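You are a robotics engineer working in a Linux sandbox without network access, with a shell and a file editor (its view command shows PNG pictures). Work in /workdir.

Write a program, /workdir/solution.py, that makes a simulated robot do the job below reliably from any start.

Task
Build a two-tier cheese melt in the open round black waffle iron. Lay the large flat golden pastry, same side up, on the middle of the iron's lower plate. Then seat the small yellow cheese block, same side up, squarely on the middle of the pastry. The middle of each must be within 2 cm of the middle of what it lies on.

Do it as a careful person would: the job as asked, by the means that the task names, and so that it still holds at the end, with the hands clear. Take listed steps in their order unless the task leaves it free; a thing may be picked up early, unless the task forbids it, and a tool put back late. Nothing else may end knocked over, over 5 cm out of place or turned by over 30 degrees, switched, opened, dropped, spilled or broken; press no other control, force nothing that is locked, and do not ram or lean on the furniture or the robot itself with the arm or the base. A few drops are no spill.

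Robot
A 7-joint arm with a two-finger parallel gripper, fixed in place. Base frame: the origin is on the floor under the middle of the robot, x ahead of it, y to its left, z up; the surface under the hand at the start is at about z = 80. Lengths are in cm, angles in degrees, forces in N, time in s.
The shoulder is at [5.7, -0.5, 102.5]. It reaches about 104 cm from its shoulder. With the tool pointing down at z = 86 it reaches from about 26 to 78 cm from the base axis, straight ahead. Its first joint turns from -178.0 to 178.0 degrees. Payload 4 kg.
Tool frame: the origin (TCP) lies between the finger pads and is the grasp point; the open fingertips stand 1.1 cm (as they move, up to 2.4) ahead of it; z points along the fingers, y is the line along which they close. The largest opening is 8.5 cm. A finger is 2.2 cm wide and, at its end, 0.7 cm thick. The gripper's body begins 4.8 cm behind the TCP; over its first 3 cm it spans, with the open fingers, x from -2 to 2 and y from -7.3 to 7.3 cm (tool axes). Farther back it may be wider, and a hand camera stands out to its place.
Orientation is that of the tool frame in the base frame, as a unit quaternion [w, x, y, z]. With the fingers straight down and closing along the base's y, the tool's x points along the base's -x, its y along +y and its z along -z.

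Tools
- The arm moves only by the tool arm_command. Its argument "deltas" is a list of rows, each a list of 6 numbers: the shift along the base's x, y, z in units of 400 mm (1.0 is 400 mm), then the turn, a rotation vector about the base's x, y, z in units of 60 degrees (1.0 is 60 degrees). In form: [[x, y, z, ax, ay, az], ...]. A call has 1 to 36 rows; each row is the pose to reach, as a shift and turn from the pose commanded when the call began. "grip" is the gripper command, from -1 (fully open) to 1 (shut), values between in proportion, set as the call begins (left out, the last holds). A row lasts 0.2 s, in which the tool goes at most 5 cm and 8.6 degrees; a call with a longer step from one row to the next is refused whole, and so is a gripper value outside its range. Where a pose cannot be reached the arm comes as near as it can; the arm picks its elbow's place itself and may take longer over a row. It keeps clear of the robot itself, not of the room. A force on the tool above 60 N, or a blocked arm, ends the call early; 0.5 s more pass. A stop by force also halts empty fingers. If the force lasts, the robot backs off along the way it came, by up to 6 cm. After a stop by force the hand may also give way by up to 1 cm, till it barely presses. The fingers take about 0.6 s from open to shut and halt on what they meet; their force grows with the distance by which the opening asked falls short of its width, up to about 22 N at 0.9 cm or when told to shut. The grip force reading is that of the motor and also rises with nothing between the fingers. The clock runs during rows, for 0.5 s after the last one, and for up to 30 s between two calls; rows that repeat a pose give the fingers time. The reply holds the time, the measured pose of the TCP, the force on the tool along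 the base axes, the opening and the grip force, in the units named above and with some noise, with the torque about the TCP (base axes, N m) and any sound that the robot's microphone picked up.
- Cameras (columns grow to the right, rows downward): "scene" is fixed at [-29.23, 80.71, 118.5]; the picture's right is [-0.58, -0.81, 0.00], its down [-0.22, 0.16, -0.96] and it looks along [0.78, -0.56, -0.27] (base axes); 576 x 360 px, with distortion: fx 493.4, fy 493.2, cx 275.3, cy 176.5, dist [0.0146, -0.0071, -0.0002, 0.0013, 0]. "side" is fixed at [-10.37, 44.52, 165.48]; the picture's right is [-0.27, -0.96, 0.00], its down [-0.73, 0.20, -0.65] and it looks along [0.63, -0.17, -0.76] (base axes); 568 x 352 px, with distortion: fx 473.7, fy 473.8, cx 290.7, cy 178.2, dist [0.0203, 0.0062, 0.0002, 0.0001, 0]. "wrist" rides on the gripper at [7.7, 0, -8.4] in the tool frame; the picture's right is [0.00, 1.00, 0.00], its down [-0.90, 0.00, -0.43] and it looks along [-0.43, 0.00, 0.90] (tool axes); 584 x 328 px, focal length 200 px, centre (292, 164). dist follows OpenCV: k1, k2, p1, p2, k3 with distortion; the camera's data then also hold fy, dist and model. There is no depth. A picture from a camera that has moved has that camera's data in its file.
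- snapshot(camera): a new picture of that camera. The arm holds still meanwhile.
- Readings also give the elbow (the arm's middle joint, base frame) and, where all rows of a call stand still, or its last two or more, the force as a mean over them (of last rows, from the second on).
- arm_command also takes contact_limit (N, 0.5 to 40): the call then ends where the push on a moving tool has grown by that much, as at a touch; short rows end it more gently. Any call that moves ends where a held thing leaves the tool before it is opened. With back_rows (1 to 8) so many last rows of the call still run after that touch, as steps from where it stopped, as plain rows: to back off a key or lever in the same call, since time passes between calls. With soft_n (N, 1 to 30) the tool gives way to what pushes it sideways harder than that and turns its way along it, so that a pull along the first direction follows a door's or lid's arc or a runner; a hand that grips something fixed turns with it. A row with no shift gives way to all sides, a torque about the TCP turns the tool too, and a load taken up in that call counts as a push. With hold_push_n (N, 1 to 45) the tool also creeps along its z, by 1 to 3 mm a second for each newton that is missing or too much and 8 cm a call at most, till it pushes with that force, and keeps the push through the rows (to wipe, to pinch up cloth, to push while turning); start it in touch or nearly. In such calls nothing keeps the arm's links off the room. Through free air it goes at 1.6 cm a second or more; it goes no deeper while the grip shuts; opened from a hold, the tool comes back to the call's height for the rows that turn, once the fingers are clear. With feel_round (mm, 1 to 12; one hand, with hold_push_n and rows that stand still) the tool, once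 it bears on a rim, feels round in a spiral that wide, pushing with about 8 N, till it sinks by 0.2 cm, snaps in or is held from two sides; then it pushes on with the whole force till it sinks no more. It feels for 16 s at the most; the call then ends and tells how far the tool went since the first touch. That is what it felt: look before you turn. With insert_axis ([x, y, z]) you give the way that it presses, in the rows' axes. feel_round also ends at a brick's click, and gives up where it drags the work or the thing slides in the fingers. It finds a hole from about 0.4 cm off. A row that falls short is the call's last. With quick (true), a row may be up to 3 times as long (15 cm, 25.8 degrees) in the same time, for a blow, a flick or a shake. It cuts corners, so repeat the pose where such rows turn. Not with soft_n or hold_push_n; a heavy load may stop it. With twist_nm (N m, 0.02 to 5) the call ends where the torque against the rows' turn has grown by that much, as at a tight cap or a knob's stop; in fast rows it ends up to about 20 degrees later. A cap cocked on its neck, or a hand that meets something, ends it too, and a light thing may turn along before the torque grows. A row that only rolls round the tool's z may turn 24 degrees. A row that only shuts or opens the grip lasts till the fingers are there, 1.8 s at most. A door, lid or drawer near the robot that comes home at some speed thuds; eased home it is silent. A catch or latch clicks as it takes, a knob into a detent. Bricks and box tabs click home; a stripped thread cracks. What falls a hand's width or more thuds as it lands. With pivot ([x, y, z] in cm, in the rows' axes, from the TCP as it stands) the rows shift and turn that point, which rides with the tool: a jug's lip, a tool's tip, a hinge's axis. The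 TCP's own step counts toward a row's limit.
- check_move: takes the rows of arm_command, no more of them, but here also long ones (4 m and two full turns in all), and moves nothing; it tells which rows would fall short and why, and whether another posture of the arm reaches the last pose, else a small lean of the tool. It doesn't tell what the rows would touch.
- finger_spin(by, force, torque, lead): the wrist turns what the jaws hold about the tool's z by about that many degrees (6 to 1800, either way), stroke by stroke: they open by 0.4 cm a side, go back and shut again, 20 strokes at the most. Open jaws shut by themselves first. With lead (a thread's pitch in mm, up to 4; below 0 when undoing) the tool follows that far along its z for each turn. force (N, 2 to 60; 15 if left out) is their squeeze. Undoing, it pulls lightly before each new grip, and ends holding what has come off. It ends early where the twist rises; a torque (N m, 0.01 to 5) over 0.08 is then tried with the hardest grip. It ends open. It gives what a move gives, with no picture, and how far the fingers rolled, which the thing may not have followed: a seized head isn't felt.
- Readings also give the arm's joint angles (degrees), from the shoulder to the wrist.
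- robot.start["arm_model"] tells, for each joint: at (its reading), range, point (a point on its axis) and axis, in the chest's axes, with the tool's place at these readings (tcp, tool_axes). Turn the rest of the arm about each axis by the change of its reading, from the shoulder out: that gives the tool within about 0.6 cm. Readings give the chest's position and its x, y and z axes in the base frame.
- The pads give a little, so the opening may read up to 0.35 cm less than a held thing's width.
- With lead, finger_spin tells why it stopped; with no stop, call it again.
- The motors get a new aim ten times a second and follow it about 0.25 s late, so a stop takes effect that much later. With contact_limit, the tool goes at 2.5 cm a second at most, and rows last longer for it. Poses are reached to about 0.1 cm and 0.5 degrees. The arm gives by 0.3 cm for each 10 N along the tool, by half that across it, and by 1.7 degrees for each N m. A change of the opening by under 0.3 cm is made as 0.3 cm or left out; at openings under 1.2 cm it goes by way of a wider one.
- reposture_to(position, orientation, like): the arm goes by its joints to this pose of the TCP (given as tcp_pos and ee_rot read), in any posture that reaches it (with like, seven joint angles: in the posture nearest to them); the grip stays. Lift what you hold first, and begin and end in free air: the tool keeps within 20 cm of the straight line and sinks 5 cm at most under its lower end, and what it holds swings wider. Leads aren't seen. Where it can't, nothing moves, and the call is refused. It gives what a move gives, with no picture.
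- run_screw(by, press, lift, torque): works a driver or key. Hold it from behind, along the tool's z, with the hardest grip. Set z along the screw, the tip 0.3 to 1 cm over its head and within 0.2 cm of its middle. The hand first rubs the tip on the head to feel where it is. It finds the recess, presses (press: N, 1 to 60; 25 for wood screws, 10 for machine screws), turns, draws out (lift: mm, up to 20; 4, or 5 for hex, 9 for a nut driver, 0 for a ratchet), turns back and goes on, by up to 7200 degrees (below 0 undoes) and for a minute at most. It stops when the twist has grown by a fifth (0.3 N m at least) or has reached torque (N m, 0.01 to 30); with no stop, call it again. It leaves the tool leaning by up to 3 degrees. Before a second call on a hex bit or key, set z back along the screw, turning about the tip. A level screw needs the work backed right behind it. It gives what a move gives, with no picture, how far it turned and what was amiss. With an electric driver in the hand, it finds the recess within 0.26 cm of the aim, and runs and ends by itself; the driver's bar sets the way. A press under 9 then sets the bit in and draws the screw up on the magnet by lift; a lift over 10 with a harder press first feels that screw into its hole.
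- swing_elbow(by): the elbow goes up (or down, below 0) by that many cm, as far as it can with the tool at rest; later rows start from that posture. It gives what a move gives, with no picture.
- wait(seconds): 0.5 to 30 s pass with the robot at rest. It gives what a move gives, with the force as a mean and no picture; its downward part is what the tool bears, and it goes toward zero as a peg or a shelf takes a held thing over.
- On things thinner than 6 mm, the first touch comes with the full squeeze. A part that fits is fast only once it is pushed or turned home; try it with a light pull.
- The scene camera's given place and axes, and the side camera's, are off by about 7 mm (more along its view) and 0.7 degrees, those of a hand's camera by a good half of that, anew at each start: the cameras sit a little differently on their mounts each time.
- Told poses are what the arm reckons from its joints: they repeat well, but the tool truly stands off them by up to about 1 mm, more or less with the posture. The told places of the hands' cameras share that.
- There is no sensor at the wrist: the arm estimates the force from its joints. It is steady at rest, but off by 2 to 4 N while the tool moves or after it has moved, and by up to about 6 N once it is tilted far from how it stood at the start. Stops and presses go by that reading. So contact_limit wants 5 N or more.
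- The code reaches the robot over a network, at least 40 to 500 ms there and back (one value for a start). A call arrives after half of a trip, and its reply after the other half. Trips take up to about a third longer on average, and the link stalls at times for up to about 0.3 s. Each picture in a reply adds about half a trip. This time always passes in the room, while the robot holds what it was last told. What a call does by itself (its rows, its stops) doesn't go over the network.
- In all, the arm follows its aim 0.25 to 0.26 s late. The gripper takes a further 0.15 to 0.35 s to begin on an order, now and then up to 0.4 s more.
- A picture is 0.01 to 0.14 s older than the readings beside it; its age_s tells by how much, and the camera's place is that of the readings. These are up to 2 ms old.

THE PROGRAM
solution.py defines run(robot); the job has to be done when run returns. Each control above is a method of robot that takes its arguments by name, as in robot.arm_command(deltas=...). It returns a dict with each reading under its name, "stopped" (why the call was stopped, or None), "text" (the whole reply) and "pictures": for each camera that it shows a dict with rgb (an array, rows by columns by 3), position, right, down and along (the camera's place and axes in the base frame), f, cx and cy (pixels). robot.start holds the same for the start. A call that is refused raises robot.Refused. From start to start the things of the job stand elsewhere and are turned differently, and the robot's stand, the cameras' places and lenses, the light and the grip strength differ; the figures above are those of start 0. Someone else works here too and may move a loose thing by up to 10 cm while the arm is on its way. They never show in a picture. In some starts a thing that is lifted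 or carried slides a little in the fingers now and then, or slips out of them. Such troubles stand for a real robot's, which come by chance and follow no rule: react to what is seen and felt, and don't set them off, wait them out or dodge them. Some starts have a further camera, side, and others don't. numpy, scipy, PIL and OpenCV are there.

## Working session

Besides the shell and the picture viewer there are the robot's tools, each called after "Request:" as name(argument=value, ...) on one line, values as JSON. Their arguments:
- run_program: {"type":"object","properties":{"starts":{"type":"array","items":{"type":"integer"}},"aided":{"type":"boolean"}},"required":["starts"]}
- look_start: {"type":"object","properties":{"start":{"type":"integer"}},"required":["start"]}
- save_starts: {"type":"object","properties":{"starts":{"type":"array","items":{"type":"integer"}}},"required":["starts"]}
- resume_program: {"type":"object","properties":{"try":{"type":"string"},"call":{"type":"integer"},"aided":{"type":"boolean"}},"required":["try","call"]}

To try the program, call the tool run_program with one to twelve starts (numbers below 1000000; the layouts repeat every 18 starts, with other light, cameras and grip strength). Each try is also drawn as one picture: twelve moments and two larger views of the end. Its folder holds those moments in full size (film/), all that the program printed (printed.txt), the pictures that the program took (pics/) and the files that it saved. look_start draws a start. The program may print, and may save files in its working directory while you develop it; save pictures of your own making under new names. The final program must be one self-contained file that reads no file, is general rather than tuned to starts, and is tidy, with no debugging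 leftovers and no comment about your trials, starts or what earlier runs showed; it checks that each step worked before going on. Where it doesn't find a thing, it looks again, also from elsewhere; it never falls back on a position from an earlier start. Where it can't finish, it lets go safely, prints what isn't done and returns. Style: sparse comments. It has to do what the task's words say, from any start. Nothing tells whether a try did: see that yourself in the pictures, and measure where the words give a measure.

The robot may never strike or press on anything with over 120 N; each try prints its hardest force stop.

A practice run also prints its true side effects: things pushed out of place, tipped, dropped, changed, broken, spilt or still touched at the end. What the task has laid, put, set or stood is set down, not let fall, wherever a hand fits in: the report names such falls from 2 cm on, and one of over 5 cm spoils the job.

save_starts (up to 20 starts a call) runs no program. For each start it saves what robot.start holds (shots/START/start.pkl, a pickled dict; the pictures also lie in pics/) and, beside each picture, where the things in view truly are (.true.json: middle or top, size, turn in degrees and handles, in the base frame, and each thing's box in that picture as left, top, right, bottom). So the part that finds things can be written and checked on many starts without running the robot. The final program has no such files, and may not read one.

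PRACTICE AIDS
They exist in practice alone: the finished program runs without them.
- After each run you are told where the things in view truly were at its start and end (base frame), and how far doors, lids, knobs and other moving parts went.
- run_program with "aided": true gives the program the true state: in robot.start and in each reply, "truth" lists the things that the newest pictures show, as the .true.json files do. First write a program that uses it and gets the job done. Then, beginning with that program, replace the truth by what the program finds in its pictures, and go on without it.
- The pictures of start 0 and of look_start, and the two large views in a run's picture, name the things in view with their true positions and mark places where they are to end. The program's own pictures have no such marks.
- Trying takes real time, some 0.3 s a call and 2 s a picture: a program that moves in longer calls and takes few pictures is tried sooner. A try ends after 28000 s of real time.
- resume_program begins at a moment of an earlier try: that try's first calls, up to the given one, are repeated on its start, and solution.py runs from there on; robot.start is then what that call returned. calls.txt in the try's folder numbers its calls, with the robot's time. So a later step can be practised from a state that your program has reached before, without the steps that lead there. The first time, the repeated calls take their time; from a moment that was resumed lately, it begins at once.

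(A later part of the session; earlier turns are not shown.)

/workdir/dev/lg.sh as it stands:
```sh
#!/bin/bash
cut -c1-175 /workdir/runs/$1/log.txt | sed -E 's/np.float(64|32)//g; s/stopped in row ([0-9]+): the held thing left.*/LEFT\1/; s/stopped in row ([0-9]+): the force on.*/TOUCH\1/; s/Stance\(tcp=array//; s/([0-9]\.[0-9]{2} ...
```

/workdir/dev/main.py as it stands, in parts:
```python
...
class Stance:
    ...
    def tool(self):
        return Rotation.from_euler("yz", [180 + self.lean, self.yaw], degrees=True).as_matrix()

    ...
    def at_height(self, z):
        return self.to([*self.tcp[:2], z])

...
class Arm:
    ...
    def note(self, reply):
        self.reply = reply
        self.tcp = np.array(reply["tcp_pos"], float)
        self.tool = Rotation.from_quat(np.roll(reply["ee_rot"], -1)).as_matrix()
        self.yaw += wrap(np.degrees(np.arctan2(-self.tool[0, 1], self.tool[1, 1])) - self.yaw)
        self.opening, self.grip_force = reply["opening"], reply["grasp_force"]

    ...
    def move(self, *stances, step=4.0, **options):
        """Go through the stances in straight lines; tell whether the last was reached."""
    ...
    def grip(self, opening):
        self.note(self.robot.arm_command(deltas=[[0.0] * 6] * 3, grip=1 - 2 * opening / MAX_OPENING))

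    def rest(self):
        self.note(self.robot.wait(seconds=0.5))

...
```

```bash
cd /workdir; dev/lg.sh 012_start37 | cut -c1-130| sed -n 14,130p; echo; dev/lg.sh 012_start28 | cut -c1-130 | sed -n 14,140p
```

```text
    choose_grasp ([32.99, 70.15, 82.35]), yaw=(-89.85), lean=30)
grip 15.3 [33.14, 69.79, 93.48] F [-1.1, 0.2, -2.6] o 8.51 0.0 j7 44.5  
descend 18.8 [32.96, 70.1, 87.27] F [-0.4, 1.1, -2.9] o 8.51 0.1 j7 51.0  
  pic 4 descend
    spot pastry [33.06 70.96 81.1 ] yaw 88.5 tilt 0 fit 0.89
descend 22.2 [33.07, 70.25, 82.35] F [-0.6, 2.2, -1.2] o 8.51 0.1 j7 51.6  
  pic 5 descend
    spot pastry [33.   70.99 81.1 ] yaw 89.0 tilt 0 fit 0.83
grip 24.3 [33.08, 70.25, 82.44] F [-0.1, 2.3, -1.1] o 6.55 0.8 j7 51.7  
grip 26.1 [33.08, 70.22, 82.34] F [-3.2, 2.1, -2.8] o 6.25 5.4 j7 51.8 LEFT3
grip 27.8 [33.08, 70.2, 82.32] F [-2.4, 0.4, -2.2] o 5.85 8.6 j7 51.9 LEFT3
carry 29.2 [33.07, 70.17, 83.82] F [-0.4, 1.3, -3.2] o 5.62 1.0 j7 50.5 LEFT3
rest 30.4 [33.08, 70.17, 83.82] F [-0.5, 0.9, -3.3] o 5.62 1.0 j7 50.5  
rest 31.6 [33.08, 70.17, 83.82] F [-0.5, 1.0, -3.2] o 5.62 1.8 j7 50.5  
rest 32.8 [33.08, 70.17, 83.82] F [-0.4, 1.0, -3.2] o 5.62 1.6 j7 50.5  
rest 34.0 [33.08, 70.17, 83.82] F [-0.5, 1.0, -3.2] o 5.62 0.8 j7 50.5  
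grip 35.6 [33.08, 70.16, 83.87] F [-1.2, 1.0, -2.6] o 5.33 3.3 j7 50.5  
rest 36.8 [33.08, 70.16, 83.87] F [-1.1, 1.0, -2.5] o 5.33 3.5 j7 50.5  
rest 38.0 [33.08, 70.16, 83.87] F [-1.0, 1.1, -2.4] o 5.33 3.1 j7 50.5  
grip 39.7 [33.07, 70.15, 83.87] F [-1.1, 0.9, -3.3] o 5.11 4.3 j7 50.5  
rest 40.9 [33.07, 70.15, 83.87] F [-1.3, 0.7, -3.5] o 5.11 5.1 j7 50.5  
rest 42.1 [33.07, 70.15, 83.87] F [-1.3, 0.8, -3.6] o 5.11 4.7 j7 50.5  
carry 43.0 [33.05, 70.24, 83.88] F [-0.7, 0.7, -2.0] o 5.11 4.2 j7 50.4  
rest 44.2 [33.05, 70.24, 83.87] F [-0.6, 1.3, -1.3] o 5.11 5.3 j7 50.4  
rest 45.4 [33.05, 70.24, 83.87] F [-0.5, 1.3, -1.2] o 5.11 4.9 j7 50.4  
carry 46.5 [33.08, 70.21, 87.5] F [-2.8, 1.3, -4.0] o 5.11 4.5 j7 47.7  
rest 47.7 [33.09, 70.22, 87.51] F [-2.6, 0.8, -4.1] o 5.11 4.1 j7 47.7  
rest 48.9 [33.09, 70.22, 87.51] F [-2.6, 0.8, -4.2] o 5.11 3.9 j7 47.7  
carry 52.6 [42.68, 26.31, 87.64] F [0.2, 2.0, -2.2] o 5.11 4.5 j7 -3.0  
rest 53.9 [42.67, 26.37, 87.62] F [-0.2, 2.0, -3.0] o 5.11 4.5 j7 -3.2  
rest 55.1 [42.67, 26.37, 87.63] F [0.0, 2.0, -3.0] o 5.11 4.9 j7 -3.2  
carry 56.2 [44.79, 26.4, 89.9] F [0.2, 0.7, -1.3] o 5.11 4.4 j7 -4.1  
rest 57.4 [44.8, 26.4, 89.87] F [0.2, 0.7, -1.4] o 5.11 4.4 j7 -4.1  
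rest 58.6 [44.8, 26.4, 89.88] F [0.1, 0.8, -1.3] o 5.11 4.3 j7 -4.1  
carry 59.9 [50.9, 26.41, 89.76] F [-0.7, 0.8, -1.1] o 4.88 0.1 j7 1.5 LEFT3
rest 61.1 [50.91, 26.4, 89.81] F [-0.3, 0.8, -1.4] o 4.88 0.0 j7 1.6  
rest 62.3 [50.91, 26.4, 89.8] F [-0.4, 0.8, -1.3] o 4.88 0.1 j7 1.6  
grip 64.0 [50.91, 26.4, 89.8] F [-0.3, 0.8, -1.3] o 8.47 0.0 j7 1.6  
withdraw 65.9 [50.83, 26.4, 99.99] F [0.8, 2.6, 0.1] o 8.47 0.0 j7 -6.1  
  pic 6 transfer
    spot pastry [45.29 26.33 81.1 ] yaw -179.0 tilt 0 fit 0.95
    choose_grasp ([45.29, 26.33, 82.06]), yaw=(-178.98), lean=0)
travel 68.1 [45.33, 26.38, 93.13] F [-0.3, 0.8, -1.4] o 8.47 0.0 j7 -0.6  
  pic 7 aim
    spot pastry [45.32 26.29 81.1 ] yaw 0.8 tilt 0 fit 0.92
    choose_grasp ([45.32, 26.29, 82.06]), yaw=(-179.22), lean=0)
grip 70.1 [45.35, 26.34, 93.13] F [-0.6, 1.2, -1.3] o 8.47 0.0 j7 -0.5  
descend 73.7 [45.31, 26.24, 86.92] F [-0.8, 0.9, -0.8] o 8.47 0.1 j7 3.5  
  pic 8 descend
    spot pastry [45.22 26.43 81.1 ] yaw -1.8 tilt 0 fit 0.86
descend 77.0 [45.22, 26.44, 82.15] F [-1.2, 1.1, -1.0] o 8.47 0.1 j7 4.2  
  pic 9 descend
    spot pastry [45.52 26.44 81.09] yaw -3.2 tilt 0 fit 0.65
grip 79.1 [45.22, 26.44, 82.17] F [-0.8, 2.3, -0.6] o 6.47 0.0 j7 4.2  
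grip 81.2 [45.21, 26.43, 82.1] F [-1.4, 2.2, -1.1] o 6.1 1.2 j7 4.2 LEFT3
grip 83.4 [45.22, 26.43, 82.05] F [-0.9, 3.4, 0.3] o 5.77 2.1 j7 4.1 LEFT3
rest 84.6 [45.22, 26.43, 82.07] F [-0.9, 2.7, 0.3] o 6.03 7.6 j7 4.1  
rest 85.8 [45.21, 26.45, 82.06] F [-1.5, 3.6, -0.1] o 5.62 0.7 j7 4.0  
grip 88.0 [45.21, 26.45, 82.08] F [-1.2, 1.3, 1.1] o 5.48 4.3 j7 3.9 LEFT3
rest 89.2 [45.21, 26.44, 82.09] F [-1.6, 1.1, 0.8] o 5.44 4.0 j7 3.9  
rest 90.4 [45.21, 26.44, 82.09] F [-1.5, 0.9, 0.9] o 5.44 4.2 j7 3.9  
carry 91.8 [45.2, 26.48, 83.57] F [-1.8, 0.8, -2.3] o 5.44 4.1 j7 2.7  
rest 93.0 [45.22, 26.45, 83.57] F [-1.8, 0.8, -2.2] o 5.44 3.5 j7 2.7  
rest 94.2 [45.22, 26.45, 83.57] F [-1.8, 0.8, -2.3] o 5.44 3.6 j7 2.7  
rest 95.4 [45.22, 26.45, 83.57] F [-1.6, 0.8, -2.2] o 5.44 3.8 j7 2.7  
rest 96.6 [45.21, 26.45, 83.57] F [-1.7, 0.6, -2.3] o 5.44 4.4 j7 2.7  
grip 98.2 [45.22, 26.45, 83.53] F [-1.7, 0.7, -2.4] o 5.14 7.2 j7 2.8  
carry 99.3 [45.14, 26.48, 87.49] F [-1.0, 1.1, -0.4] o 5.14 7.2 j7 -0.4  
carry 100.5 [41.77, 26.43, 87.32] F [-1.4, 0.9, -2.6] o 5.14 7.0 j7 -0.8  
carry 106.0 [42.67, 26.37, 87.44] F [-1.0, 1.4, -2.5] o 5.14 7.1 j7 138.9  
carry 107.1 [42.71, 26.48, 87.33] F [-1.6, 2.0, -1.7] o 5.14 6.5 j7 151.4  
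carry 108.2 [44.78, 26.25, 89.68] F [-0.1, 1.7, -0.9] o 5.14 6.7 j7 152.2  
carry 110.2 [58.98, 26.47, 89.58] F [-0.1, 1.5, -2.5] o 5.14 6.9 j7 158.9  
  pic 10 deliver
    held_pose [59.08 26.45 87.99] yaw -179.0 tilt 5 fit 0.90
    refine_iron Iron(centre=array([63.53, 26.44, 84.1 ]), heading=(0.0))
    target (array([63.53, 26.44, 84.1 ]), (0.0))
carry 111.7 [63.47, 26.45, 89.61] F [-0.4, 1.9, -0.2] o 5.14 6.9 j7 159.8  
  pic 11 deliver
    held_pose [63.59 26.36 87.99] yaw -179.9 tilt 5 fit 0.89
    refine_iron Iron(centre=array([63.53, 26.4 , 84.1 ]), heading=(0.0))
    target (array([63.53, 26.4 , 84.1 ]), (0.0))
lower 113.0 [63.42, 26.47, 89.62] F [-0.6, 1.0, -1.4] o 5.14 7.0 j7 159.5  
lower 114.8 [63.37, 26.54, 87.59] F [0.7, 1.5, -2.9] o 5.14 6.4 j7 160.5  
lower 117.3 [63.39, 26.51, 86.31] F [0.7, 1.7, -1.6] o 5.14 6.7 j7 160.5  
grip 119.1 [63.39, 26.51, 86.32] F [0.7, 1.8, -0.7] o 8.51 0.0 j7 160.5  
withdraw 121.0 [63.37, 26.43, 97.23] F [0.0, 1.2, -0.9] o 8.51 0.1 j7 158.9  
travel 121.9 [61.55, 26.48, 100.11] F [-0.4, 1.5, -3.4] o 8.51 0.1 j7 158.8  
  pic 12 inspect
    refine_iron Iron(centre=array([63.61, 26.44, 84.1 ]), heading=(0.0))
    spot pastry [63.35 26.46 85.2 ] yaw 1.3 tilt 0 fit 0.95
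    spot cheese block None
    choose_grasp ([36.79, 34.98, 82.75]), yaw=(13.29), lean=0)
travel 125.3 [36.8, 34.98, 93.74] F [-0.2, 1.3, -0.4] o 8.51 0.0 j7 147.6  
  pic 13 aim
    spot cheese block [36.66 35.   81.75] yaw 13.4 tilt 0 fit 0.99
    choose_grasp ([36.66, 35.  , 82.75]), yaw=(13.35), lean=0)
grip 127.6 [36.83, 34.89, 93.8] F [0.4, 1.7, -0.7] o 7.03 0.1 j7 147.7  
descend 131.1 [36.7, 35.05, 87.72] F [-0.8, 0.9, -1.5] o 7.03 0.0 j7 147.9  
  pic 14 descend
    spot cheese block [36.8  35.08 81.75] yaw 13.1 tilt 0 fit 0.94
descend 134.5 [36.72, 35.05, 82.72] F [-0.6, 0.3, -1.4] o 7.03 0.0 j7 149.2  
  pic 15 descend
    spot cheese block [36.61 35.02 81.75] yaw -166.8 tilt 0 fit 0.96
grip 136.8 [36.73, 35.07, 82.77] F [-0.7, 0.4, -1.4] o 4.74 0.1 j7 149.3  
rest 138.0 [36.73, 35.07, 82.77] F [-0.8, 0.4, -1.4] o 4.74 0.0 j7 149.3  
rest 139.2 [36.73, 35.07, 82.77] F [-0.9, 0.5, -1.5] o 4.74 0.0 j7 149.3  
grip 141.1 [36.73, 35.06, 82.77] F [-1.0, 0.4, -1.2] o 4.48 8.5 j7 149.3  
carry 142.4 [36.76, 35.12, 84.29] F [-1.8, 2.2, -2.0] o 4.48 8.2 j7 148.0  
carry 143.5 [36.71, 35.02, 88.07] F [-0.5, 1.2, -0.8] o 4.48 8.8 j7 148.0  
carry 145.1 [42.65, 26.43, 88.11] F [-1.4, 2.6, -2.5] o 4.48 8.7 j7 151.7  
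carry 146.2 [44.66, 26.44, 91.32] F [-1.5, 0.3, -1.6] o 4.48 8.4 j7 151.6  
carry 148.1 [58.42, 26.51, 91.18] F [-1.4, -0.4, -1.3] o 4.48 8.2 j7 159.5  
  pic 16 deliver
    held_pose [58.19 26.46 90.35] yaw -178.3 tilt 2 fit 0.99
    refine_iron Iron(centre=array([63.57, 26.44, 84.1 ]), heading=(0.0))
    target None

    choose_grasp ([52.2 , 60.72, 82.35]), yaw=(-90.42), lean=30)
grip 15.8 [52.19, 60.64, 93.33] F [0.4, -0.9, 0.6] o 8.53 0.1 j7 58.9  
descend 19.5 [52.16, 60.76, 87.4] F [-0.4, -0.8, 1.1] o 8.53 0.1 j7 65.1  
  pic 4 descend
    spot pastry [52.2  61.47 81.1 ] yaw 89.4 tilt 0 fit 0.93
descend 23.6 [52.18, 60.76, 82.3] F [0.6, -1.0, 0.3] o 8.53 0.1 j7 68.6  
  pic 5 descend
    spot pastry [52.26 61.42 81.09] yaw 90.5 tilt 0 fit 0.84
grip 26.6 [52.18, 60.75, 82.42] F [0.7, -0.9, 1.2] o 6.45 1.5 j7 68.6  
grip 29.0 [52.22, 60.74, 82.21] F [0.8, -0.7, -1.2] o 6.11 2.1 j7 69.1 LEFT3
grip 31.0 [52.24, 60.77, 82.23] F [1.2, -1.0, 0.6] o 5.64 4.4 j7 69.2  
rest 32.5 [52.24, 60.71, 82.25] F [1.5, -0.5, -1.2] o 5.36 14.1 j7 69.1  
rest 34.1 [52.25, 60.69, 82.2] F [1.8, -1.0, -0.2] o 5.61 2.2 j7 69.1  
carry 35.7 [52.18, 60.72, 83.73] F [0.8, -2.1, -2.9] o 5.61 1.6 j7 67.9  
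rest 37.2 [52.19, 60.74, 83.72] F [0.8, -2.1, -2.9] o 5.61 2.2 j7 67.9  
rest 38.7 [52.19, 60.74, 83.73] F [0.7, -2.0, -2.8] o 5.61 1.8 j7 67.9  
rest 40.1 [52.19, 60.74, 83.73] F [0.7, -2.1, -2.7] o 5.61 2.2 j7 67.9  
rest 41.5 [52.19, 60.74, 83.73] F [0.7, -2.0, -2.8] o 5.61 2.1 j7 67.9  
grip 43.7 [52.24, 60.74, 83.78] F [0.8, -2.0, -0.4] o 5.36 0.7 j7 67.7 LEFT3
rest 45.2 [52.24, 60.73, 83.78] F [0.7, -2.1, -0.7] o 5.39 1.0 j7 67.6  
rest 46.6 [52.24, 60.73, 83.78] F [0.7, -2.2, -0.7] o 5.39 1.2 j7 67.6  
grip 48.9 [52.24, 60.7, 83.73] F [0.8, -1.8, -0.5] o 5.39 8.9 j7 67.6 LEFT3
carry 50.3 [52.18, 60.75, 87.55] F [0.6, -1.3, -3.1] o 4.99 0.0 j7 64.9 LEFT2
rest 51.9 [52.19, 60.76, 87.55] F [0.5, -1.4, -3.0] o 4.99 0.0 j7 64.9  
rest 53.4 [52.19, 60.75, 87.55] F [0.7, -1.3, -3.2] o 4.99 0.0 j7 64.9  
grip 55.3 [52.19, 60.76, 87.55] F [0.6, -1.3, -3.0] o 8.49 0.0 j7 64.9  
withdraw 57.5 [52.21, 60.72, 98.48] F [0.3, -0.8, -0.4] o 8.49 0.0 j7 56.1  
  pic 6 transfer
    spot pastry [52.13 61.8  81.09] yaw 90.2 tilt 0 fit 0.93
    choose_grasp ([52.14, 61.07, 82.35]), yaw=(-89.83), lean=30)
travel 59.6 [52.19, 61.09, 93.52] F [0.7, -1.4, 0.1] o 8.49 0.0 j7 60.4  
  pic 7 aim
    spot pastry [52.12 61.82 81.09] yaw 89.8 tilt 0 fit 0.87
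    choose_grasp ([52.11, 61.09, 82.35]), yaw=(-90.17), lean=30)
grip 61.8 [52.13, 61.08, 93.4] F [0.9, -1.4, 0.5] o 8.49 0.1 j7 60.4  
descend 65.6 [52.14, 61.11, 87.3] F [0.6, -0.6, 0.6] o 8.49 0.0 j7 64.0  
  pic 8 descend
    spot pastry [52.02 61.89 81.09] yaw 85.6 tilt 0 fit 0.67
descend 69.7 [51.9, 61.15, 82.35] F [1.0, -1.4, 0.9] o 8.49 0.0 j7 63.7  
  pic 9 descend
    spot pastry None
grip 72.4 [51.91, 61.16, 82.4] F [1.2, -1.4, 0.7] o 6.48 0.1 j7 63.7  
grip 74.3 [51.94, 61.16, 82.41] F [1.4, -1.6, 0.8] o 6.11 0.7 j7 63.7  
grip 76.2 [51.92, 61.16, 82.52] F [0.3, -1.4, 1.8] o 5.39 3.0 j7 63.8  
rest 77.7 [51.92, 61.15, 82.48] F [0.4, -1.0, 1.7] o 5.39 2.3 j7 63.8  
rest 79.2 [51.92, 61.15, 82.44] F [0.2, -1.0, 1.2] o 5.39 3.0 j7 63.8  
grip 80.7 [51.93, 61.15, 82.43] F [0.4, -1.1, 1.0] o 5.39 2.9 j7 63.8  
rest 82.3 [51.93, 61.15, 82.43] F [0.4, -1.3, 0.7] o 5.39 3.2 j7 63.8  
rest 83.7 [51.93, 61.15, 82.43] F [0.5, -1.3, 0.8] o 5.39 2.6 j7 63.8  
grip 85.6 [51.93, 61.14, 82.45] F [0.5, -1.4, 1.7] o 5.15 4.2 j7 63.9  
rest 87.3 [51.93, 61.14, 82.44] F [0.5, -1.1, 2.1] o 5.12 4.6 j7 63.9  
rest 88.8 [51.93, 61.13, 82.44] F [0.5, -1.1, 2.3] o 5.12 4.7 j7 63.9  
carry 90.3 [51.94, 61.18, 83.95] F [0.2, -2.1, -3.5] o 5.12 4.2 j7 62.6  
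rest 91.7 [51.94, 61.17, 83.92] F [0.1, -2.1, -3.5] o 5.12 4.6 j7 62.6  
rest 93.2 [51.94, 61.18, 83.92] F [0.1, -2.1, -3.4] o 5.12 4.3 j7 62.6  
carry 94.5 [51.89, 61.15, 87.74] F [0.8, -1.2, -2.9] o 5.08 3.9 j7 60.5  
rest 96.1 [51.9, 61.12, 87.73] F [0.7, -0.9, -2.4] o 5.08 3.9 j7 60.6  
rest 97.5 [51.9, 61.12, 87.73] F [0.7, -1.1, -2.5] o 5.08 4.1 j7 60.6  
rest 99.0 [51.9, 61.12, 87.72] F [0.6, -0.9, -2.6] o 5.08 3.7 j7 60.6  
rest 100.5 [51.9, 61.12, 87.72] F [0.7, -1.0, -2.4] o 5.08 3.8 j7 60.6  
carry 102.3 [42.3, 61.39, 87.82] F [2.4, -1.7, 0.5] o 5.08 3.5 j7 60.3  
rest 103.8 [42.27, 61.34, 87.72] F [1.9, -1.3, 0.7] o 5.08 4.0 j7 60.4  
rest 105.2 [42.27, 61.34, 87.73] F [1.9, -1.4, 0.7] o 5.08 4.6 j7 60.4  
carry 109.7 [42.61, 21.86, 87.75] F [0.7, -0.5, -1.1] o 5.08 4.3 j7 7.4  
rest 111.2 [42.6, 21.87, 87.73] F [0.6, -0.6, -1.1] o 5.08 4.5 j7 7.5  
rest 112.6 [42.6, 21.86, 87.73] F [0.7, -0.6, -1.1] o 5.08 4.2 j7 7.5  
carry 114.0 [44.6, 21.71, 89.99] F [-1.1, -0.6, -1.8] o 5.08 3.5 j7 6.1  
rest 115.5 [44.57, 21.72, 89.97] F [-1.1, -0.5, -1.8] o 5.08 4.4 j7 6.1  
rest 116.9 [44.58, 21.72, 89.97] F [-1.2, -0.6, -1.9] o 5.08 3.3 j7 6.1  
rest 118.4 [44.57, 21.72, 89.97] F [-1.2, -0.6, -1.9] o 5.08 3.7 j7 6.1  
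rest 119.9 [44.57, 21.72, 89.97] F [-1.2, -0.6, -1.8] o 5.08 3.7 j7 6.1  
carry 122.8 [57.68, 21.48, 90.04] F [0.8, -0.9, -1.2] o 5.08 3.5 j7 13.8  
rest 124.3 [57.69, 21.47, 90.02] F [0.8, -0.9, -1.3] o 5.08 4.0 j7 13.8  
rest 125.8 [57.69, 21.47, 90.02] F [0.9, -0.9, -1.1] o 5.08 3.9 j7 13.8  
rest 127.3 [57.69, 21.47, 90.02] F [0.7, -1.0, -1.3] o 5.08 4.3 j7 13.8  
rest 128.8 [57.69, 21.47, 90.02] F [0.7, -0.9, -1.3] o 5.08 4.0 j7 13.8  
  pic 10 deliver
    held_pose [58.51 21.51 87.22] yaw -0.8 tilt 9 fit 0.95
    refine_iron Iron(centre=array([63.56, 21.24, 84.1 ]), heading=(-1.0))
    target (array([63.56, 21.24, 84.1 ]), (-1.0))
carry 131.2 [62.77, 21.13, 90.08] F [0.2, -0.5, -1.7] o 5.08 3.9 j7 14.3  
rest 132.7 [62.72, 21.16, 90.05] F [0.3, -0.3, -1.9] o 5.08 3.8 j7 14.2  
rest 134.2 [62.72, 21.16, 90.05] F [0.4, -0.2, -1.8] o 5.08 4.2 j7 14.2  
rest 135.7 [62.72, 21.15, 90.05] F [0.2, -0.4, -1.9] o 5.08 3.4 j7 14.2  
rest 137.2 [62.72, 21.15, 90.05] F [0.3, -0.4, -1.9] o 5.08 4.0 j7 14.2  
  pic 11 deliver
    held_pose [63.46 21.21 87.33] yaw -0.7 tilt 11 fit 0.93
    refine_iron Iron(centre=array([63.4 , 21.32, 84.1 ]), heading=(-1.0))
    target (array([63.4 , 21.32, 84.1 ]), (-1.0))
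rest 139.5 [62.72, 21.16, 90.05] F [0.4, -0.4, -1.8] o 5.08 3.5 j7 14.2  
rest 140.9 [62.72, 21.16, 90.05] F [0.4, -0.4, -1.8] o 5.08 3.7 j7 14.2  
rest 142.5 [62.72, 21.16, 90.05] F [0.4, -0.4, -1.8] o 5.08 3.7 j7 14.2  
rest 144.1 [62.72, 21.15, 90.05] F [0.3, -0.5, -1.8] o 5.08 4.1 j7 14.2  
lower 145.2 [62.68, 21.28, 90.0] F [1.7, -1.0, -1.1] o 5.08 3.5 j7 13.3  
lower 147.2 [62.71, 21.28, 87.95] F [0.4, -0.3, 1.3] o 5.08 3.7 j7 16.0  
lower 150.4 [62.64, 21.23, 86.89] F [0.5, -0.5, -1.3] o 5.12 3.9 j7 17.5 TOUCH10
grip 152.5 [62.66, 21.25, 86.92] F [0.4, -0.6, -0.4] o 8.53 0.0 j7 17.6  
withdraw 154.8 [62.61, 21.25, 98.0] F [0.8, -1.2, -3.0] o 8.53 0.1 j7 7.4  
travel 162.4 [41.49, 21.72, 99.98] F [0.9, -1.4, 1.0] o 8.53 0.1 j7 103.4  
travel 166.4 [61.3, 21.32, 100.0] F [2.0, -0.4, -0.6] o 8.53 0.0 j7 159.9  
  pic 12 inspect
    refine_iron Iron(centre=array([63.52, 21.56, 84.1 ]), heading=(-1.0))
    spot pastry [63.57 21.29 85.2 ] yaw 0.7 tilt 0 fit 0.89
    spot cheese block None
    choose_grasp ([34.27, 28.1 , 82.75]), yaw=(-6.92), lean=0)
travel 171.2 [34.39, 28.06, 93.81] F [1.7, -0.6, -0.9] o 8.53 0.0 j7 130.0  
  pic 13 aim
    spot cheese block [34.35 28.   81.75] yaw 82.0 tilt 0 fit 0.98
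    choose_grasp ([34.35, 28.  , 82.75]), yaw=(-8.02), lean=0)
grip 174.2 [34.39, 28.06, 93.81] F [1.6, -0.6, -1.0] o 7.04 0.1 j7 130.0  
descend 178.2 [34.38, 28.0, 87.7] F [0.3, -1.8, 0.1] o 7.04 0.0 j7 128.8  
  pic 14 descend
    spot cheese block [34.33 27.98 81.75] yaw 82.1 tilt 0 fit 0.99
descend 182.3 [34.33, 27.98, 82.77] F [1.0, -2.0, 2.2] o 7.04 0.1 j7 130.9  
  pic 15 descend
    spot cheese block [34.38 27.93 81.75] yaw 82.3 tilt 0 fit 0.93
grip 185.5 [34.34, 27.98, 82.78] F [1.0, -1.7, 2.2] o 4.96 8.0 j7 130.9  
carry 187.1 [34.33, 28.03, 84.27] F [1.3, -1.4, -2.5] o 4.96 7.7 j7 130.3  
carry 188.4 [34.29, 27.93, 88.08] F [1.3, -0.5, -2.9] o 4.96 8.3 j7 129.9  
carry 190.2 [42.52, 22.03, 88.03] F [-0.1, -0.3, -1.3] o 4.96 8.0 j7 151.1  
carry 191.8 [44.54, 21.81, 91.35] F [1.8, -1.3, 0.1] o 4.96 7.8 j7 152.3  
carry 194.8 [58.49, 21.35, 91.42] F [-0.3, -1.4, -2.4] o 4.96 7.7 j7 160.5  
  pic 16 deliver
    held_pose [58.15 21.39 90.48] yaw 90.7 tilt 8 fit 0.75
    refine_iron Iron(centre=array([63.52, 21.32, 84.1 ]), heading=(-1.0))
    target None
carry 197.1 [63.49, 21.35, 91.27] F [-1.5, 0.0, -2.4] o 4.96 7.7 j7 161.4  
```

```bash
cd /workdir; head -16 runs/012_start28/calls.txt; head -14 runs/012_start37/calls.txt; for r in 010_start28 007_start28 008_start2 008_start17 006_start10; do echo == $r; dev/lg.sh $r | grep -E "^(grip|rest|squeeze|carry|close|lift)" | cut -c1-110 | head -28; done; cat runs/011_start28/solution.py | tail -30; cat runs/011_start28/printed.txt
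```

```text
1 1.8 s arm_command
2 2.2 s snapshot
3 7.0 s arm_command
4 7.5 s snapshot
5 13.6 s arm_command
6 14.0 s snapshot
7 15.8 s arm_command
8 19.5 s arm_command
9 20.0 s snapshot
10 23.6 s arm_command
11 24.2 s snapshot
12 26.6 s arm_command
13 29.0 s arm_command
14 31.0 s arm_command
15 32.5 s wait
16 34.1 s wait
1 1.9 s arm_command
2 2.1 s snapshot
3 6.5 s arm_command
4 6.7 s snapshot
5 12.7 s arm_command
6 12.9 s snapshot
7 15.3 s arm_command
8 18.8 s arm_command
9 19.0 s snapshot
10 22.2 s arm_command
11 22.4 s snapshot
12 24.3 s arm_command
13 26.1 s arm_command
14 27.8 s arm_command
== 010_start28
grip 17.8 [51.68, 55.18, 91.84] F [0.7, -1.5, 1.4] o 8.53 0.1 j7 66.2  
grip 26.7 [52.27, 60.66, 82.27] F [-0.1, -1.3, -0.3] o 6.57 0.8 j7 70.0 LEFT3
grip 29.1 [52.31, 60.68, 82.17] F [0.3, -0.7, -0.6] o 6.32 6.8 j7 70.0 LEFT3
rest 30.6 [52.35, 60.68, 82.27] F [0.2, -0.8, -0.9] o 5.8 10.1 j7 70.0  
carry 32.7 [52.32, 60.65, 83.71] F [1.1, -1.3, -2.1] o 5.95 13.1 j7 68.7  
carry 34.0 [52.31, 60.63, 87.61] F [1.3, -2.3, -2.9] o 6.17 0.0 j7 65.8  
rest 35.5 [52.35, 60.65, 87.53] F [1.4, -2.2, -2.9] o 6.17 0.1 j7 65.9  
rest 37.0 [52.35, 60.66, 87.54] F [1.4, -2.2, -2.9] o 6.17 0.1 j7 65.9  
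grip 38.9 [52.35, 60.65, 87.54] F [1.4, -2.2, -2.9] o 8.53 0.1 j7 65.9  
grip 45.7 [52.34, 55.4, 91.94] F [-1.0, -1.5, 0.4] o 8.53 0.2 j7 69.7  
grip 56.0 [52.79, 45.9, 92.32] F [-3.6, 0.4, 6.9] o 8.53 0.0 j7 87.5  
grip 73.1 [52.07, 51.17, 82.32] F [1.3, -1.8, -0.5] o 6.45 1.0 j7 88.7  
grip 75.2 [52.09, 51.12, 82.26] F [1.4, -1.9, -1.4] o 6.32 1.7 j7 88.8 LEFT3
grip 77.7 [52.12, 51.1, 82.24] F [2.3, -2.0, -0.8] o 6.08 2.9 j7 88.8  
grip 78.9 [52.13, 51.04, 82.31] F [2.8, -2.8, 1.1] o 5.89 5.5 j7 88.8 LEFT1
rest 80.3 [52.15, 51.06, 82.4] F [1.5, -2.4, 0.8] o 5.83 5.1 j7 88.7  
carry 82.5 [52.11, 51.06, 83.87] F [0.6, -2.6, -3.1] o 5.64 4.5 j7 87.3  
carry 83.9 [52.16, 51.02, 87.49] F [1.2, -0.5, 0.3] o 5.55 0.0 j7 84.1 LEFT2
rest 85.4 [52.17, 51.02, 87.51] F [0.9, -0.7, 0.3] o 5.55 0.1 j7 84.1  
rest 86.8 [52.17, 51.02, 87.51] F [1.0, -0.8, 0.4] o 5.55 0.0 j7 84.1  
grip 88.7 [52.17, 51.02, 87.51] F [1.0, -0.8, 0.3] o 8.53 0.1 j7 84.1  
grip 95.5 [52.97, 45.87, 91.95] F [1.0, -1.6, -1.3] o 8.53 0.1 j7 87.0  
grip 108.2 [52.98, 45.86, 91.87] F [0.0, -0.3, -0.7] o 8.53 0.1 j7 87.4  
grip 121.4 [52.86, 45.88, 91.96] F [1.4, -2.8, -0.6] o 8.53 0.1 j7 87.7  
grip 134.8 [52.91, 45.89, 91.84] F [0.8, -1.4, 0.3] o 8.53 0.0 j7 87.6  
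grip 146.9 [52.94, 45.81, 91.89] F [0.5, -1.2, 0.2] o 8.53 0.0 j7 87.9  
grip 159.2 [52.91, 45.84, 91.86] F [0.9, -0.4, -0.5] o 8.53 0.0 j7 87.6  
grip 166.3 [52.87, 45.83, 91.93] F [1.6, -0.4, -0.4] o 8.53 0.0 j7 87.3  
== 007_start28
grip 6.50 10.4 [52.14, 61.56, 82.42] F [0.2, -0.8, 2.1] open 6.39 2.3  [47.9, 60.9, 7.7, 55.2, -38.3, 47.6, 67
grip 6.15 12.4 [52.17, 61.59, 82.25] F [-0.2, -1.0, 0.3] open 6.32 2.8 LEFT2
grip 5.83 14.3 [52.19, 61.58, 82.29] F [0.0, 0.1, 1.6] open 5.77 4.6  [48.0, 61.2, 7.9, 54.6, -38.1, 48.1, 66.
grip 8.50 32.0 [52.17, 61.66, 82.33] F [0.6, -0.8, 1.7] open 8.53 0.2  [47.7, 61.3, 7.2, 54.2, -37.2, 48.2, 66
grip 6.50 41.1 [52.17, 61.11, 82.24] F [0.7, -1.3, 0.0] open 6.57 0.8 LEFT2
grip 6.15 43.2 [52.15, 61.1, 82.23] F [-0.1, -0.5, 0.4] open 6.57 8.2 LEFT2
grip 5.83 44.6 [52.17, 61.09, 82.27] F [-0.3, -1.8, 1.7] open 5.92 5.9 LEFT1
grip 8.50 61.8 [52.13, 61.19, 82.99] F [1.0, -1.9, 0.3] open 8.53 0.0  [46.7, 60.6, 5.9, 54.6, -36.3, 48.8, 66
== 008_start2
grip 6.50 14.2 [44.98, 49.26, 82.05] F [0.3, 1.9, 0.0] open 6.55 0.4  [58.3, 55.4, 15.6, 60.9, -14.1, 65.4, 47
grip 6.19 16.1 [45.02, 49.22, 81.94] F [0.7, 1.4, -0.8] open 6.23 1.9 LEFT2
grip 5.88 17.6 [45.03, 49.25, 82.02] F [1.4, 1.1, 1.1] open 5.93 2.8  [58.2, 55.4, 15.5, 60.9, -14.1, 65.4, 47
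grip 5.57 19.0 [45.05, 49.25, 82.03] F [1.6, 1.2, 2.4] open 5.64 5.0  [58.2, 55.4, 15.5, 61.0, -14.1, 65.3, 47
grip 8.50 31.2 [63.45, 26.56, 86.26] F [0.5, 1.2, 0.4] open 8.47 0.0  [21.7, 53.3, -7.4, 56.7, 6.5, 70.1, 151.
grip 4.70 44.1 [32.87, 27.91, 82.8] F [-0.4, 0.1, 0.7] open 4.67 0.0  [52.8, 28.9, 9.5, 115.8, -8.0, 35.7, 27.
grip 4.20 45.5 [32.86, 27.91, 82.81] F [-0.1, 0.2, 1.0] open 4.48 10.8  [52.8, 28.9, 9.5, 115.8, -8.0, 35.7, 2
grip 8.50 50.5 [32.88, 27.87, 87.31] F [-0.7, 1.0, -1.6] open 8.51 0.0  [53.6, 23.6, 10.5, 113.0, -6.2, 43.6, 
grip 4.70 60.1 [32.79, 27.79, 82.79] F [-0.5, 0.0, -0.2] open 4.71 0.0  [51.8, 28.9, 8.1, 115.7, -6.8, 36.0, 2
grip 4.20 61.6 [32.78, 27.79, 82.8] F [-0.7, -0.2, 0.0] open 4.45 11.2  [51.7, 28.9, 8.1, 115.6, -6.8, 36.0, 2
grip 8.50 66.5 [32.76, 27.77, 87.32] F [0.1, 1.0, -1.3] open 8.47 0.0  [54.0, 23.6, 10.9, 113.1, -6.4, 43.9, 2
grip 4.70 76.3 [32.81, 27.7, 82.84] F [0.1, 1.1, 1.7] open 4.67 0.0  [51.9, 28.7, 8.2, 116.0, -6.6, 35.6, 30.1
grip 4.20 77.8 [32.81, 27.71, 82.85] F [-0.1, 1.3, 1.7] open 4.48 10.8  [51.9, 28.7, 8.3, 116.0, -6.6, 35.7, 3
grip 8.50 82.5 [32.79, 27.55, 87.32] F [-0.3, 1.9, -1.3] open 8.51 0.2  [53.8, 23.4, 10.9, 113.4, -6.5, 43.7, 
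grip 4.70 92.2 [32.81, 27.58, 82.77] F [0.4, 0.6, 0.8] open 4.71 0.0  [52.3, 28.9, 9.1, 115.9, -7.4, 35.9, 30.
grip 4.20 93.7 [32.8, 27.59, 82.78] F [0.4, 0.5, 0.8] open 4.48 10.5  [52.4, 28.8, 9.2, 115.9, -7.4, 35.9, 30.
grip 8.50 106.8 [63.31, 26.53, 89.71] F [0.1, 0.7, -0.2] open 8.51 0.1  [18.4, 52.3, -16.3, 53.7, 13.5, 75.4, 
== 008_start17
grip 6.50 17.4 [37.83, 76.37, 82.15] F [0.9, 0.7, 0.1] open 6.55 1.2 LEFT2
grip 6.19 18.7 [37.84, 76.38, 82.28] F [0.9, 0.7, 2.2] open 6.08 3.4  [68.2, 67.5, 19.5, 41.8, -41.2, 49.6, 46
grip 5.88 21.1 [37.8, 76.35, 82.14] F [0.2, 0.7, 0.0] open 6.04 1.4 LEFT2
grip 5.57 23.0 [37.81, 76.36, 82.22] F [-0.5, 0.4, 1.5] open 5.71 4.2  [68.1, 67.5, 19.4, 41.6, -41.1, 49.8, 4
grip 5.26 25.7 [37.85, 76.34, 82.26] F [-0.7, 0.4, 1.7] open 5.44 6.4  [68.1, 67.6, 19.6, 41.2, -40.9, 50.2, 4
grip 8.50 40.4 [63.51, 31.48, 86.57] F [-0.3, -0.3, -1.0] open 8.52 0.1  [66.9, 52.9, 56.1, 88.8, -47.6, 34.8,
grip 4.70 58.6 [42.83, 37.57, 82.83] F [1.0, -0.3, 1.0] open 4.72 0.1  [29.6, 45.9, -27.7, 86.0, 24.4, 54.4, 1
grip 4.20 59.9 [42.82, 37.57, 82.85] F [1.1, -0.2, 1.0] open 4.49 8.6  [29.6, 45.9, -27.7, 86.0, 24.4, 54.4, 1
grip 8.50 71.4 [63.76, 31.41, 89.27] F [-0.1, 0.3, -0.6] open 8.52 0.0  [21.7, 57.8, -20.3, 43.6, 16.9, 80.9, 
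== 006_start10
grip 6.70 10.7 [52.28, 61.61, 82.31] F [-0.1, 0.4, -0.6] open 6.75 0.8  [48.0, 61.3, 8.4, 54.6, -39.1, 48.3, 6
grip 6.39 14.2 [52.28, 61.6, 82.31] F [-0.1, 0.9, -1.5] open 6.44 1.8 LEFT2
grip 6.08 16.9 [52.29, 61.58, 82.34] F [0.0, 0.9, -1.3] open 6.2 2.1  [48.0, 61.3, 8.4, 54.6, -39.1, 48.3, 67.
grip 5.77 19.6 [52.27, 61.6, 82.39] F [-0.6, 1.0, -0.7] open 5.97 3.6  [48.0, 61.2, 8.3, 54.7, -39.2, 48.2, 67
grip 5.46 22.4 [52.3, 61.59, 82.4] F [0.3, 0.9, 1.0] open 5.66 5.9  [47.9, 61.2, 8.3, 54.8, -39.2, 48.1, 67.3]
grip 8.50 31.8 [52.23, 61.68, 82.69] F [-0.2, -0.2, 1.8] open 8.5 0.1  [47.8, 60.9, 7.4, 54.6, -37.6, 47.9, 66
grip 6.70 37.9 [52.27, 61.7, 82.26] F [1.4, -0.3, 1.0] open 6.75 0.2  [47.1, 61.9, 6.3, 53.2, -36.4, 48.9, 66.
grip 6.39 41.5 [52.24, 61.66, 82.22] F [0.8, 0.0, 0.8] open 6.79 0.1 LEFT2
grip 6.08 44.4 [52.25, 61.64, 82.27] F [0.5, -0.5, 0.0] open 6.12 2.1  [47.0, 61.7, 6.2, 53.5, -36.4, 48.7, 66
grip 5.77 47.1 [52.26, 61.65, 82.27] F [0.8, -0.2, -0.4] open 5.93 3.8  [47.0, 61.7, 6.2, 53.5, -36.4, 48.8, 6
grip 5.46 50.0 [52.28, 61.65, 82.31] F [1.1, -0.6, 1.4] open 5.66 6.4  [47.0, 61.7, 6.1, 53.5, -36.5, 48.7, 66
grip 5.15 52.8 [52.32, 61.65, 82.36] F [0.7, -0.2, 1.1] open 5.34 7.3  [46.9, 61.6, 6.1, 53.6, -36.5, 48.6, 66
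grip 4.84 55.9 [52.32, 61.64, 82.41] F [0.0, -0.5, 2.3] open 5.11 8.0  [46.9, 61.5, 6.0, 53.8, -36.5, 48.4, 66
grip 4.53 58.6 [52.36, 61.67, 82.45] F [0.3, 0.0, 3.2] open 4.8 9.3  [46.9, 61.7, 6.1, 53.2, -36.4, 49.0, 66.3
grip 8.50 67.5 [52.4, 61.67, 82.37] F [0.1, 0.1, -0.5] open 8.46 0.1  [46.2, 61.7, 4.6, 53.4, -35.5, 48.3, 66.
grip 6.70 73.4 [52.43, 62.03, 82.28] F [0.9, -1.5, -0.5] open 6.67 0.0  [46.9, 62.6, 5.9, 51.5, -35.8, 49.9, 6
grip 6.39 75.8 [52.43, 62.03, 82.28] F [0.9, -1.5, -0.5] open 6.4 0.0  [46.9, 62.6, 5.9, 51.5, -35.8, 49.9, 66
grip 6.08 78.8 [52.43, 62.03, 82.28] F [0.9, -1.5, -0.4] open 6.12 0.3  [46.9, 62.6, 5.9, 51.5, -35.8, 49.9, 6
grip 5.77 81.1 [52.45, 62.02, 82.3] F [1.0, -1.5, -0.2] open 5.85 1.4  [46.8, 62.5, 5.9, 51.5, -35.8, 49.9, 66
grip 5.46 83.9 [52.43, 62.02, 82.35] F [0.4, -1.4, 0.8] open 5.5 1.7  [46.9, 62.5, 5.9, 51.5, -35.8, 49.9, 66.
grip 5.15 86.8 [52.42, 62.01, 82.38] F [0.6, -1.8, 1.6] open 5.26 3.0  [46.8, 62.4, 5.8, 51.6, -35.8, 49.9, 66
grip 4.84 89.3 [52.41, 62.0, 82.43] F [0.9, -1.1, 1.7] open 4.99 6.2  [47.1, 62.4, 6.2, 51.5, -35.5, 50.0, 66.
grip 4.53 92.2 [52.41, 61.99, 82.45] F [0.9, -1.1, 1.2] open 4.84 8.1  [47.1, 62.3, 6.1, 51.5, -35.5, 50.0, 66
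grip 4.22 94.8 [52.4, 61.99, 82.5] F [0.7, -1.2, 2.5] open 4.56 11.2  [47.0, 62.3, 6.0, 51.6, -35.6, 50.0, 66.
grip 3.91 97.4 [52.39, 61.99, 82.53] F [0.9, -1.3, 2.5] open 4.33 11.4  [46.9, 62.2, 5.9, 51.7, -35.6, 49.9, 6
grip 3.60 100.2 [52.4, 61.96, 82.56] F [0.1, -2.3, 3.2] open 4.02 13.3  [46.8, 62.3, 5.8, 51.7, -35.7, 50.0, 6
grip 3.29 103.0 [52.42, 61.95, 82.58] F [-0.1, -1.3, 3.5] open 3.67 14.0  [46.7, 62.3, 5.7, 51.5, -35.7, 50.1,
grip 8.50 112.5 [52.48, 62.08, 83.07] F [0.6, -0.3, -0.9] open 8.5 0.0  [46.4, 61.8, 4.6, 51.8, -34.5, 49.5, 6
        if self.iron is not None:
            self.travel(Stance(self.iron.at(-12, 0, SURVEY_Z - 10), self.iron.heading))


def run(robot):
    job = Job(robot)
    try:
        job.build()
    except (Unfinished, robot.Refused) as reason:
        print(f"Stopped: {reason}.")
    try:
        job.stand_clear()
    except robot.Refused as reason:
        print(f"Could not stand clear: {reason}.")
    for food, done in job.placed.items():
        print(f"The {food.name} is {'in place' if done else 'NOT in place'}.")

def run(robot):
    a=Arm(robot) if 'tcp_pos' in robot.start else None
    def p(t): r=a.reply; print(t,r['time'],r['tcp_pos'],r['contact_force'],r['opening'],r['grasp_force'],(r['stopped'] or '')[:40])
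    g=a.stance
    for dz in (0,0.25):
        a.move(g.at_height(82.35+dz),step=.3); p('mv')
        for ask in (6.5,6.05,5.6):
            a.grip(ask); p(f'grip {ask}')
            for _ in range(3): a.rest(); p('   rest')
        a.move(g.at_height(83.5+dz),step=.5); p('up')
        for _ in range(3): a.rest(); p('   rest')
        a.move(g.at_height(82.35+dz),step=.3); p('down')
        a.grip(8.5)
mv 24.6 [52.3, 60.73, 82.32] [0.0, -1.6, 0.3] 8.53 0.1 
grip 6.5 26.8 [52.3, 60.73, 82.35] [0.0, -1.6, 0.8] 6.35 1.6 
   rest 28.4 [52.3, 60.73, 82.34] [0.2, -1.5, 0.9] 6.35 1.3 
   rest 29.9 [52.29, 60.73, 82.33] [0.1, -1.4, 0.7] 6.35 1.2 
   rest 31.5 [52.29, 60.74, 82.33] [0.0, -1.5, 0.7] 6.35 1.5 
grip 6.05 33.6 [52.29, 60.72, 82.26] [-0.4, -1.0, 0.1] 6.17 2.2 stopped in row 3: the held thing left th
   rest 35.0 [52.29, 60.72, 82.27] [-0.5, -0.8, 0.1] 6.11 1.9 
   rest 36.5 [52.29, 60.72, 82.27] [-0.5, -0.7, 0.3] 6.11 1.7 
   rest 38.1 [52.29, 60.72, 82.27] [-0.5, -0.7, 0.4] 6.11 1.8 
grip 5.6 41.5 [52.3, 60.74, 82.42] [-0.8, -0.9, 1.6] 5.55 6.5 stopped in row 3: the held thing left th
   rest 42.9 [52.3, 60.74, 82.42] [-0.6, -0.6, 2.1] 5.55 5.5 
   rest 44.4 [52.3, 60.73, 82.42] [-0.5, -0.5, 2.4] 5.55 5.9 
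   rest 45.8 [52.3, 60.73, 82.41] [-0.8, -0.4, 2.1] 5.55 6.1 
up 47.4 [52.22, 60.78, 83.39] [-0.1, -1.0, -1.3] 5.52 5.8 
   rest 48.9 [52.24, 60.78, 83.39] [0.1, -1.1, -1.4] 5.52 5.0 
   rest 50.5 [52.24, 60.78, 83.4] [-0.1, -1.1, -1.4] 5.52 4.9 
   rest 51.9 [52.24, 60.78, 83.4] [-0.1, -1.1, -1.3] 5.52 5.3 
down 53.7 [52.34, 60.76, 82.4] [0.3, 0.0, 2.7] 5.55 5.3 
mv 57.0 [52.24, 60.74, 82.6] [0.9, -0.5, 0.8] 8.53 0.2 
grip 6.5 59.0 [52.25, 60.73, 82.57] [1.1, -0.5, 0.2] 6.57 0.6 
   rest 60.4 [52.25, 60.73, 82.57] [0.9, -0.5, 0.2] 6.51 0.4 
   rest 61.9 [52.24, 60.74, 82.57] [0.9, -0.5, 0.2] 6.51 0.1 
   rest 63.3 [52.24, 60.74, 82.57] [1.0, -0.4, 0.1] 6.51 0.6 
grip 6.05 65.5 [52.28, 60.72, 82.49] [1.2, -0.3, 0.9] 6.23 1.2 stopped in row 3: the held thing left th
   rest 67.0 [52.29, 60.73, 82.44] [0.9, -0.4, 2.0] 6.39 7.9 
   rest 68.6 [52.3, 60.71, 82.5] [1.3, -0.4, 1.2] 6.17 1.1 
   rest 70.0 [52.29, 60.71, 82.51] [1.5, -0.4, 1.4] 6.17 1.2 
grip 5.6 71.9 [52.3, 60.69, 82.57] [1.0, -1.1, 2.9] 5.61 4.0 
   rest 73.5 [52.3, 60.7, 82.57] [1.2, -0.8, 3.2] 5.61 4.4 
   rest 75.1 [52.3, 60.7, 82.57] [1.2, -0.8, 3.3] 5.61 4.7 
   rest 76.6 [52.3, 60.7, 82.57] [1.1, -0.7, 3.1] 5.61 4.4 
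up 78.3 [52.22, 60.8, 83.61] [1.9, -1.5, -2.3] 5.61 4.1 
   rest 79.9 [52.23, 60.81, 83.62] [1.9, -1.5, -2.3] 5.61 4.0 
   rest 81.4 [52.23, 60.81, 83.62] [1.8, -1.5, -2.3] 5.61 3.9 
   rest 82.9 [52.23, 60.81, 83.62] [1.9, -1.6, -2.2] 5.61 3.8 
down 84.7 [52.31, 60.7, 82.61] [1.2, -2.4, 0.0] 5.61 4.0 
```

```bash
cd /workdir; cat > dev/exp_grip.py <<'EOF'

def run(robot):
    a=Arm(robot)
    def p(t): r=a.reply; print(t,r['time'],r['tcp_pos'][2],r['contact_force'][2],'o',r['opening'],'f',r['grasp_force'],'LEFT' if r['stopped'] else '')
    def size():
        r=robot.snapshot(camera='wrist')
        print('   truth',[t for t in r.get('truth',[]) if 'pastry' in str(t)][:1])
    g=a.stance
    size()
    for rep in range(3):
        for ask in STEPS:
            a.grip(ask); p(f'grip {ask}')
        for _ in range(2): a.rest(); p('   rest')
        if rep==0: size()
        a.move(g.at_height(g.tcp[2]+1.0),step=.5); p('   up')
        a.rest(); p('   rest')
        a.move(g,step=.3)
        a.grip(8.5)
        size()
EOF
(cat dev/main.py; echo "STEPS=(7.1,5.6)"; cat dev/exp_grip.py) > solution.py
```

```text
(no output)
```

Request:
resume_program(try="012_start28", call=10, aided=true)

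```text
start 28: the program ran to its end; ended at 70 s after 29 calls; force stops 0; side effects: cheese pastry broken; picture: runs/013_start28/film.png
truly, at the start (base frame, cm): cheese pastry middle [52.2, 61.6, 81.1], turned -90.0 degrees; waffle iron plate top [63.5, 21.5, 84.1], turned -90.0 degrees; yellow cheese block middle [34.4, 28.0, 81.7], turned -97.0 degrees; white cheese piece middle [35.0, 9.0, 81.5], turned -90.0 degrees
truly, at the end (base frame, cm): cheese pastry middle [52.2, 62.1, 81.1], turned -90.0 degrees; waffle iron plate top [63.5, 21.5, 84.1], turned -90.0 degrees; yellow cheese block middle [34.4, 28.0, 81.7], turned -97.0 degrees; olive tongs arm middle [64.7, 43.5, 88.8], turned to -0.0 degrees (shut 0.0, open 7.0); olive tongs middle [66.6, 45.4, 90.7], turned -85.0 degrees; olives pail middle [66.0, 41.8, 87.5], turned -28.0 degrees; waffle iron middle [62.8, 21.5, 83.0], turned -90.0 degrees; baking tray middle [53.5, 102.5, 96.2], turned 0.0 degrees; glass plate middle [43.0, 102.0, 96.7], turned -90.0 degrees; mince toast middle [43.0, 102.0, 97.8], turned -20.0 degrees
truly, parts that move: olive tongs arm turns from 0 (shut) to 7 (open) degrees: -0 at the start, -0 to -0 on the way, -0 at the end; waffle iron lid turns from 0 (shut) to 84 (open) degrees: 84 at the start, 84 to 84 on the way, 84 at the end; grill tray slides from 0 (shut) to 190 (open) mm: 0 at the start, 0 to 0 on the way, 0 at the end
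   truth [{'name': 'cheese pastry', 'centre': [52.2, 61.6, 81.1], 'size': [11.0, 7.0, 2.2], 'yaw': -90.0, 'tilt': 0, 'foot_top_z': [80.0, 82.2]}]
grip 7.1 26.2 82.35 0.4 o 7.13 f 0.1 
grip 5.6 29.1 82.3 -0.6 o 5.64 f 5.2 LEFT
   rest 30.5 82.22 -0.6 o 5.74 f 1.7 
   rest 32.0 82.26 -0.6 o 5.67 f 1.3 
   truth [{'name': 'cheese pastry', 'centre': [52.1, 61.9, 81.2], 'size': [11.0, 7.0, 2.2], 'yaw': -90.0, 'tilt': 0, 'foot_top_z': [80.1, 82.3]}]
   up 34.2 83.28 -3.0 o 5.67 f 1.7 
   rest 35.7 83.28 -3.2 o 5.67 f 1.8 
   truth [{'name': 'cheese pastry', 'centre': [52.2, 61.9, 81.1], 'size': [11.0, 7.0, 2.2], 'yaw': -90.0, 'tilt': 0, 'foot_top_z': [80.0, 82.2]}]
grip 7.1 42.0 82.37 -0.5 o 7.07 f 0.1 
grip 5.6 44.2 82.46 0.8 o 5.42 f 3.7 
   rest 45.6 82.45 0.7 o 5.42 f 3.2 
   rest 47.0 82.45 1.0 o 5.42 f 3.7 
   up 48.6 83.21 -2.6 o 5.42 f 3.4 
   rest 50.1 83.26 -2.6 o 5.42 f 2.6 
   truth [{'name': 'cheese pastry', 'centre': [52.1, 62.0, 81.1], 'size': [11.0, 7.0, 2.2], 'yaw': -90.0, 'tilt': 0, 'foot_top_z': [80.0, 82.2]}]
grip 7.1 56.4 82.25 -1.1 o 7.13 f 0.1 
grip 5.6 58.7 82.33 0.4 o 5.42 f 3.8 
   rest 60.2 82.31 0.4 o 5.49 f 3.4 
   rest 61.7 82.3 0.4 o 5.49 f 3.4 
   up 63.3 83.28 -3.3 o 5.42 f 3.0 
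   rest 64.8 83.26 -3.2 o 5.42 f 3.5 
   truth [{'name': 'cheese pastry', 'centre': [52.2, 62.1, 81.1], 'size': [11.0, 7.0, 2.2], 'yaw': -90.0, 'tilt': 0, 'foot_top_z': [80.0, 82.2]}]
```

```bash
cd /workdir; cat > dev/exp_grip.py <<'EOF'

def run(robot):
    a=Arm(robot)
    def s(): r=a.reply; return f"{r['opening']:.2f}/{r['grasp_force']:.1f}/z{r['contact_force'][2]:.0f}{'L' if r['stopped'] else ''}"
    g=a.stance
    for name,dz,steps,back in PLAN:
        a.move(g.at_height(g.tcp[2]+dz),step=.3)
        out=[]
        for ask in steps:
            b=a.tool[:,2]*-back/40
            a.note(robot.arm_command(deltas=[[0]*6,[*b,0,0,0],[*b,0,0,0]],grip=1-2*ask/8.5)); out.append(f'{ask}: '+s())
        for _ in range(3): a.rest(); out.append(s())
        print(name,' '.join(out))
        a.grip(8.5)
EOF
(cat dev/main.py; echo "S=(6.8,6.49,6.18,5.87);PLAN=[('back',0,S,0.1),('back',0,S,0.1),('high',0.5,S,0),('high',0.5,S,0),('plain',0,S,0),('plain',0,S,0)]"; cat dev/exp_grip.py) > solution.py; head -14 runs/012_start10/calls.txt
```

```text
1 2.4 s arm_command
2 2.7 s snapshot
3 7.2 s arm_command
4 7.5 s snapshot
5 14.2 s arm_command
6 14.4 s snapshot
7 16.7 s arm_command
8 20.3 s arm_command
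9 20.5 s snapshot
10 23.9 s arm_command
11 24.2 s snapshot
12 26.2 s arm_command
13 27.9 s arm_command
14 29.5 s arm_command
```

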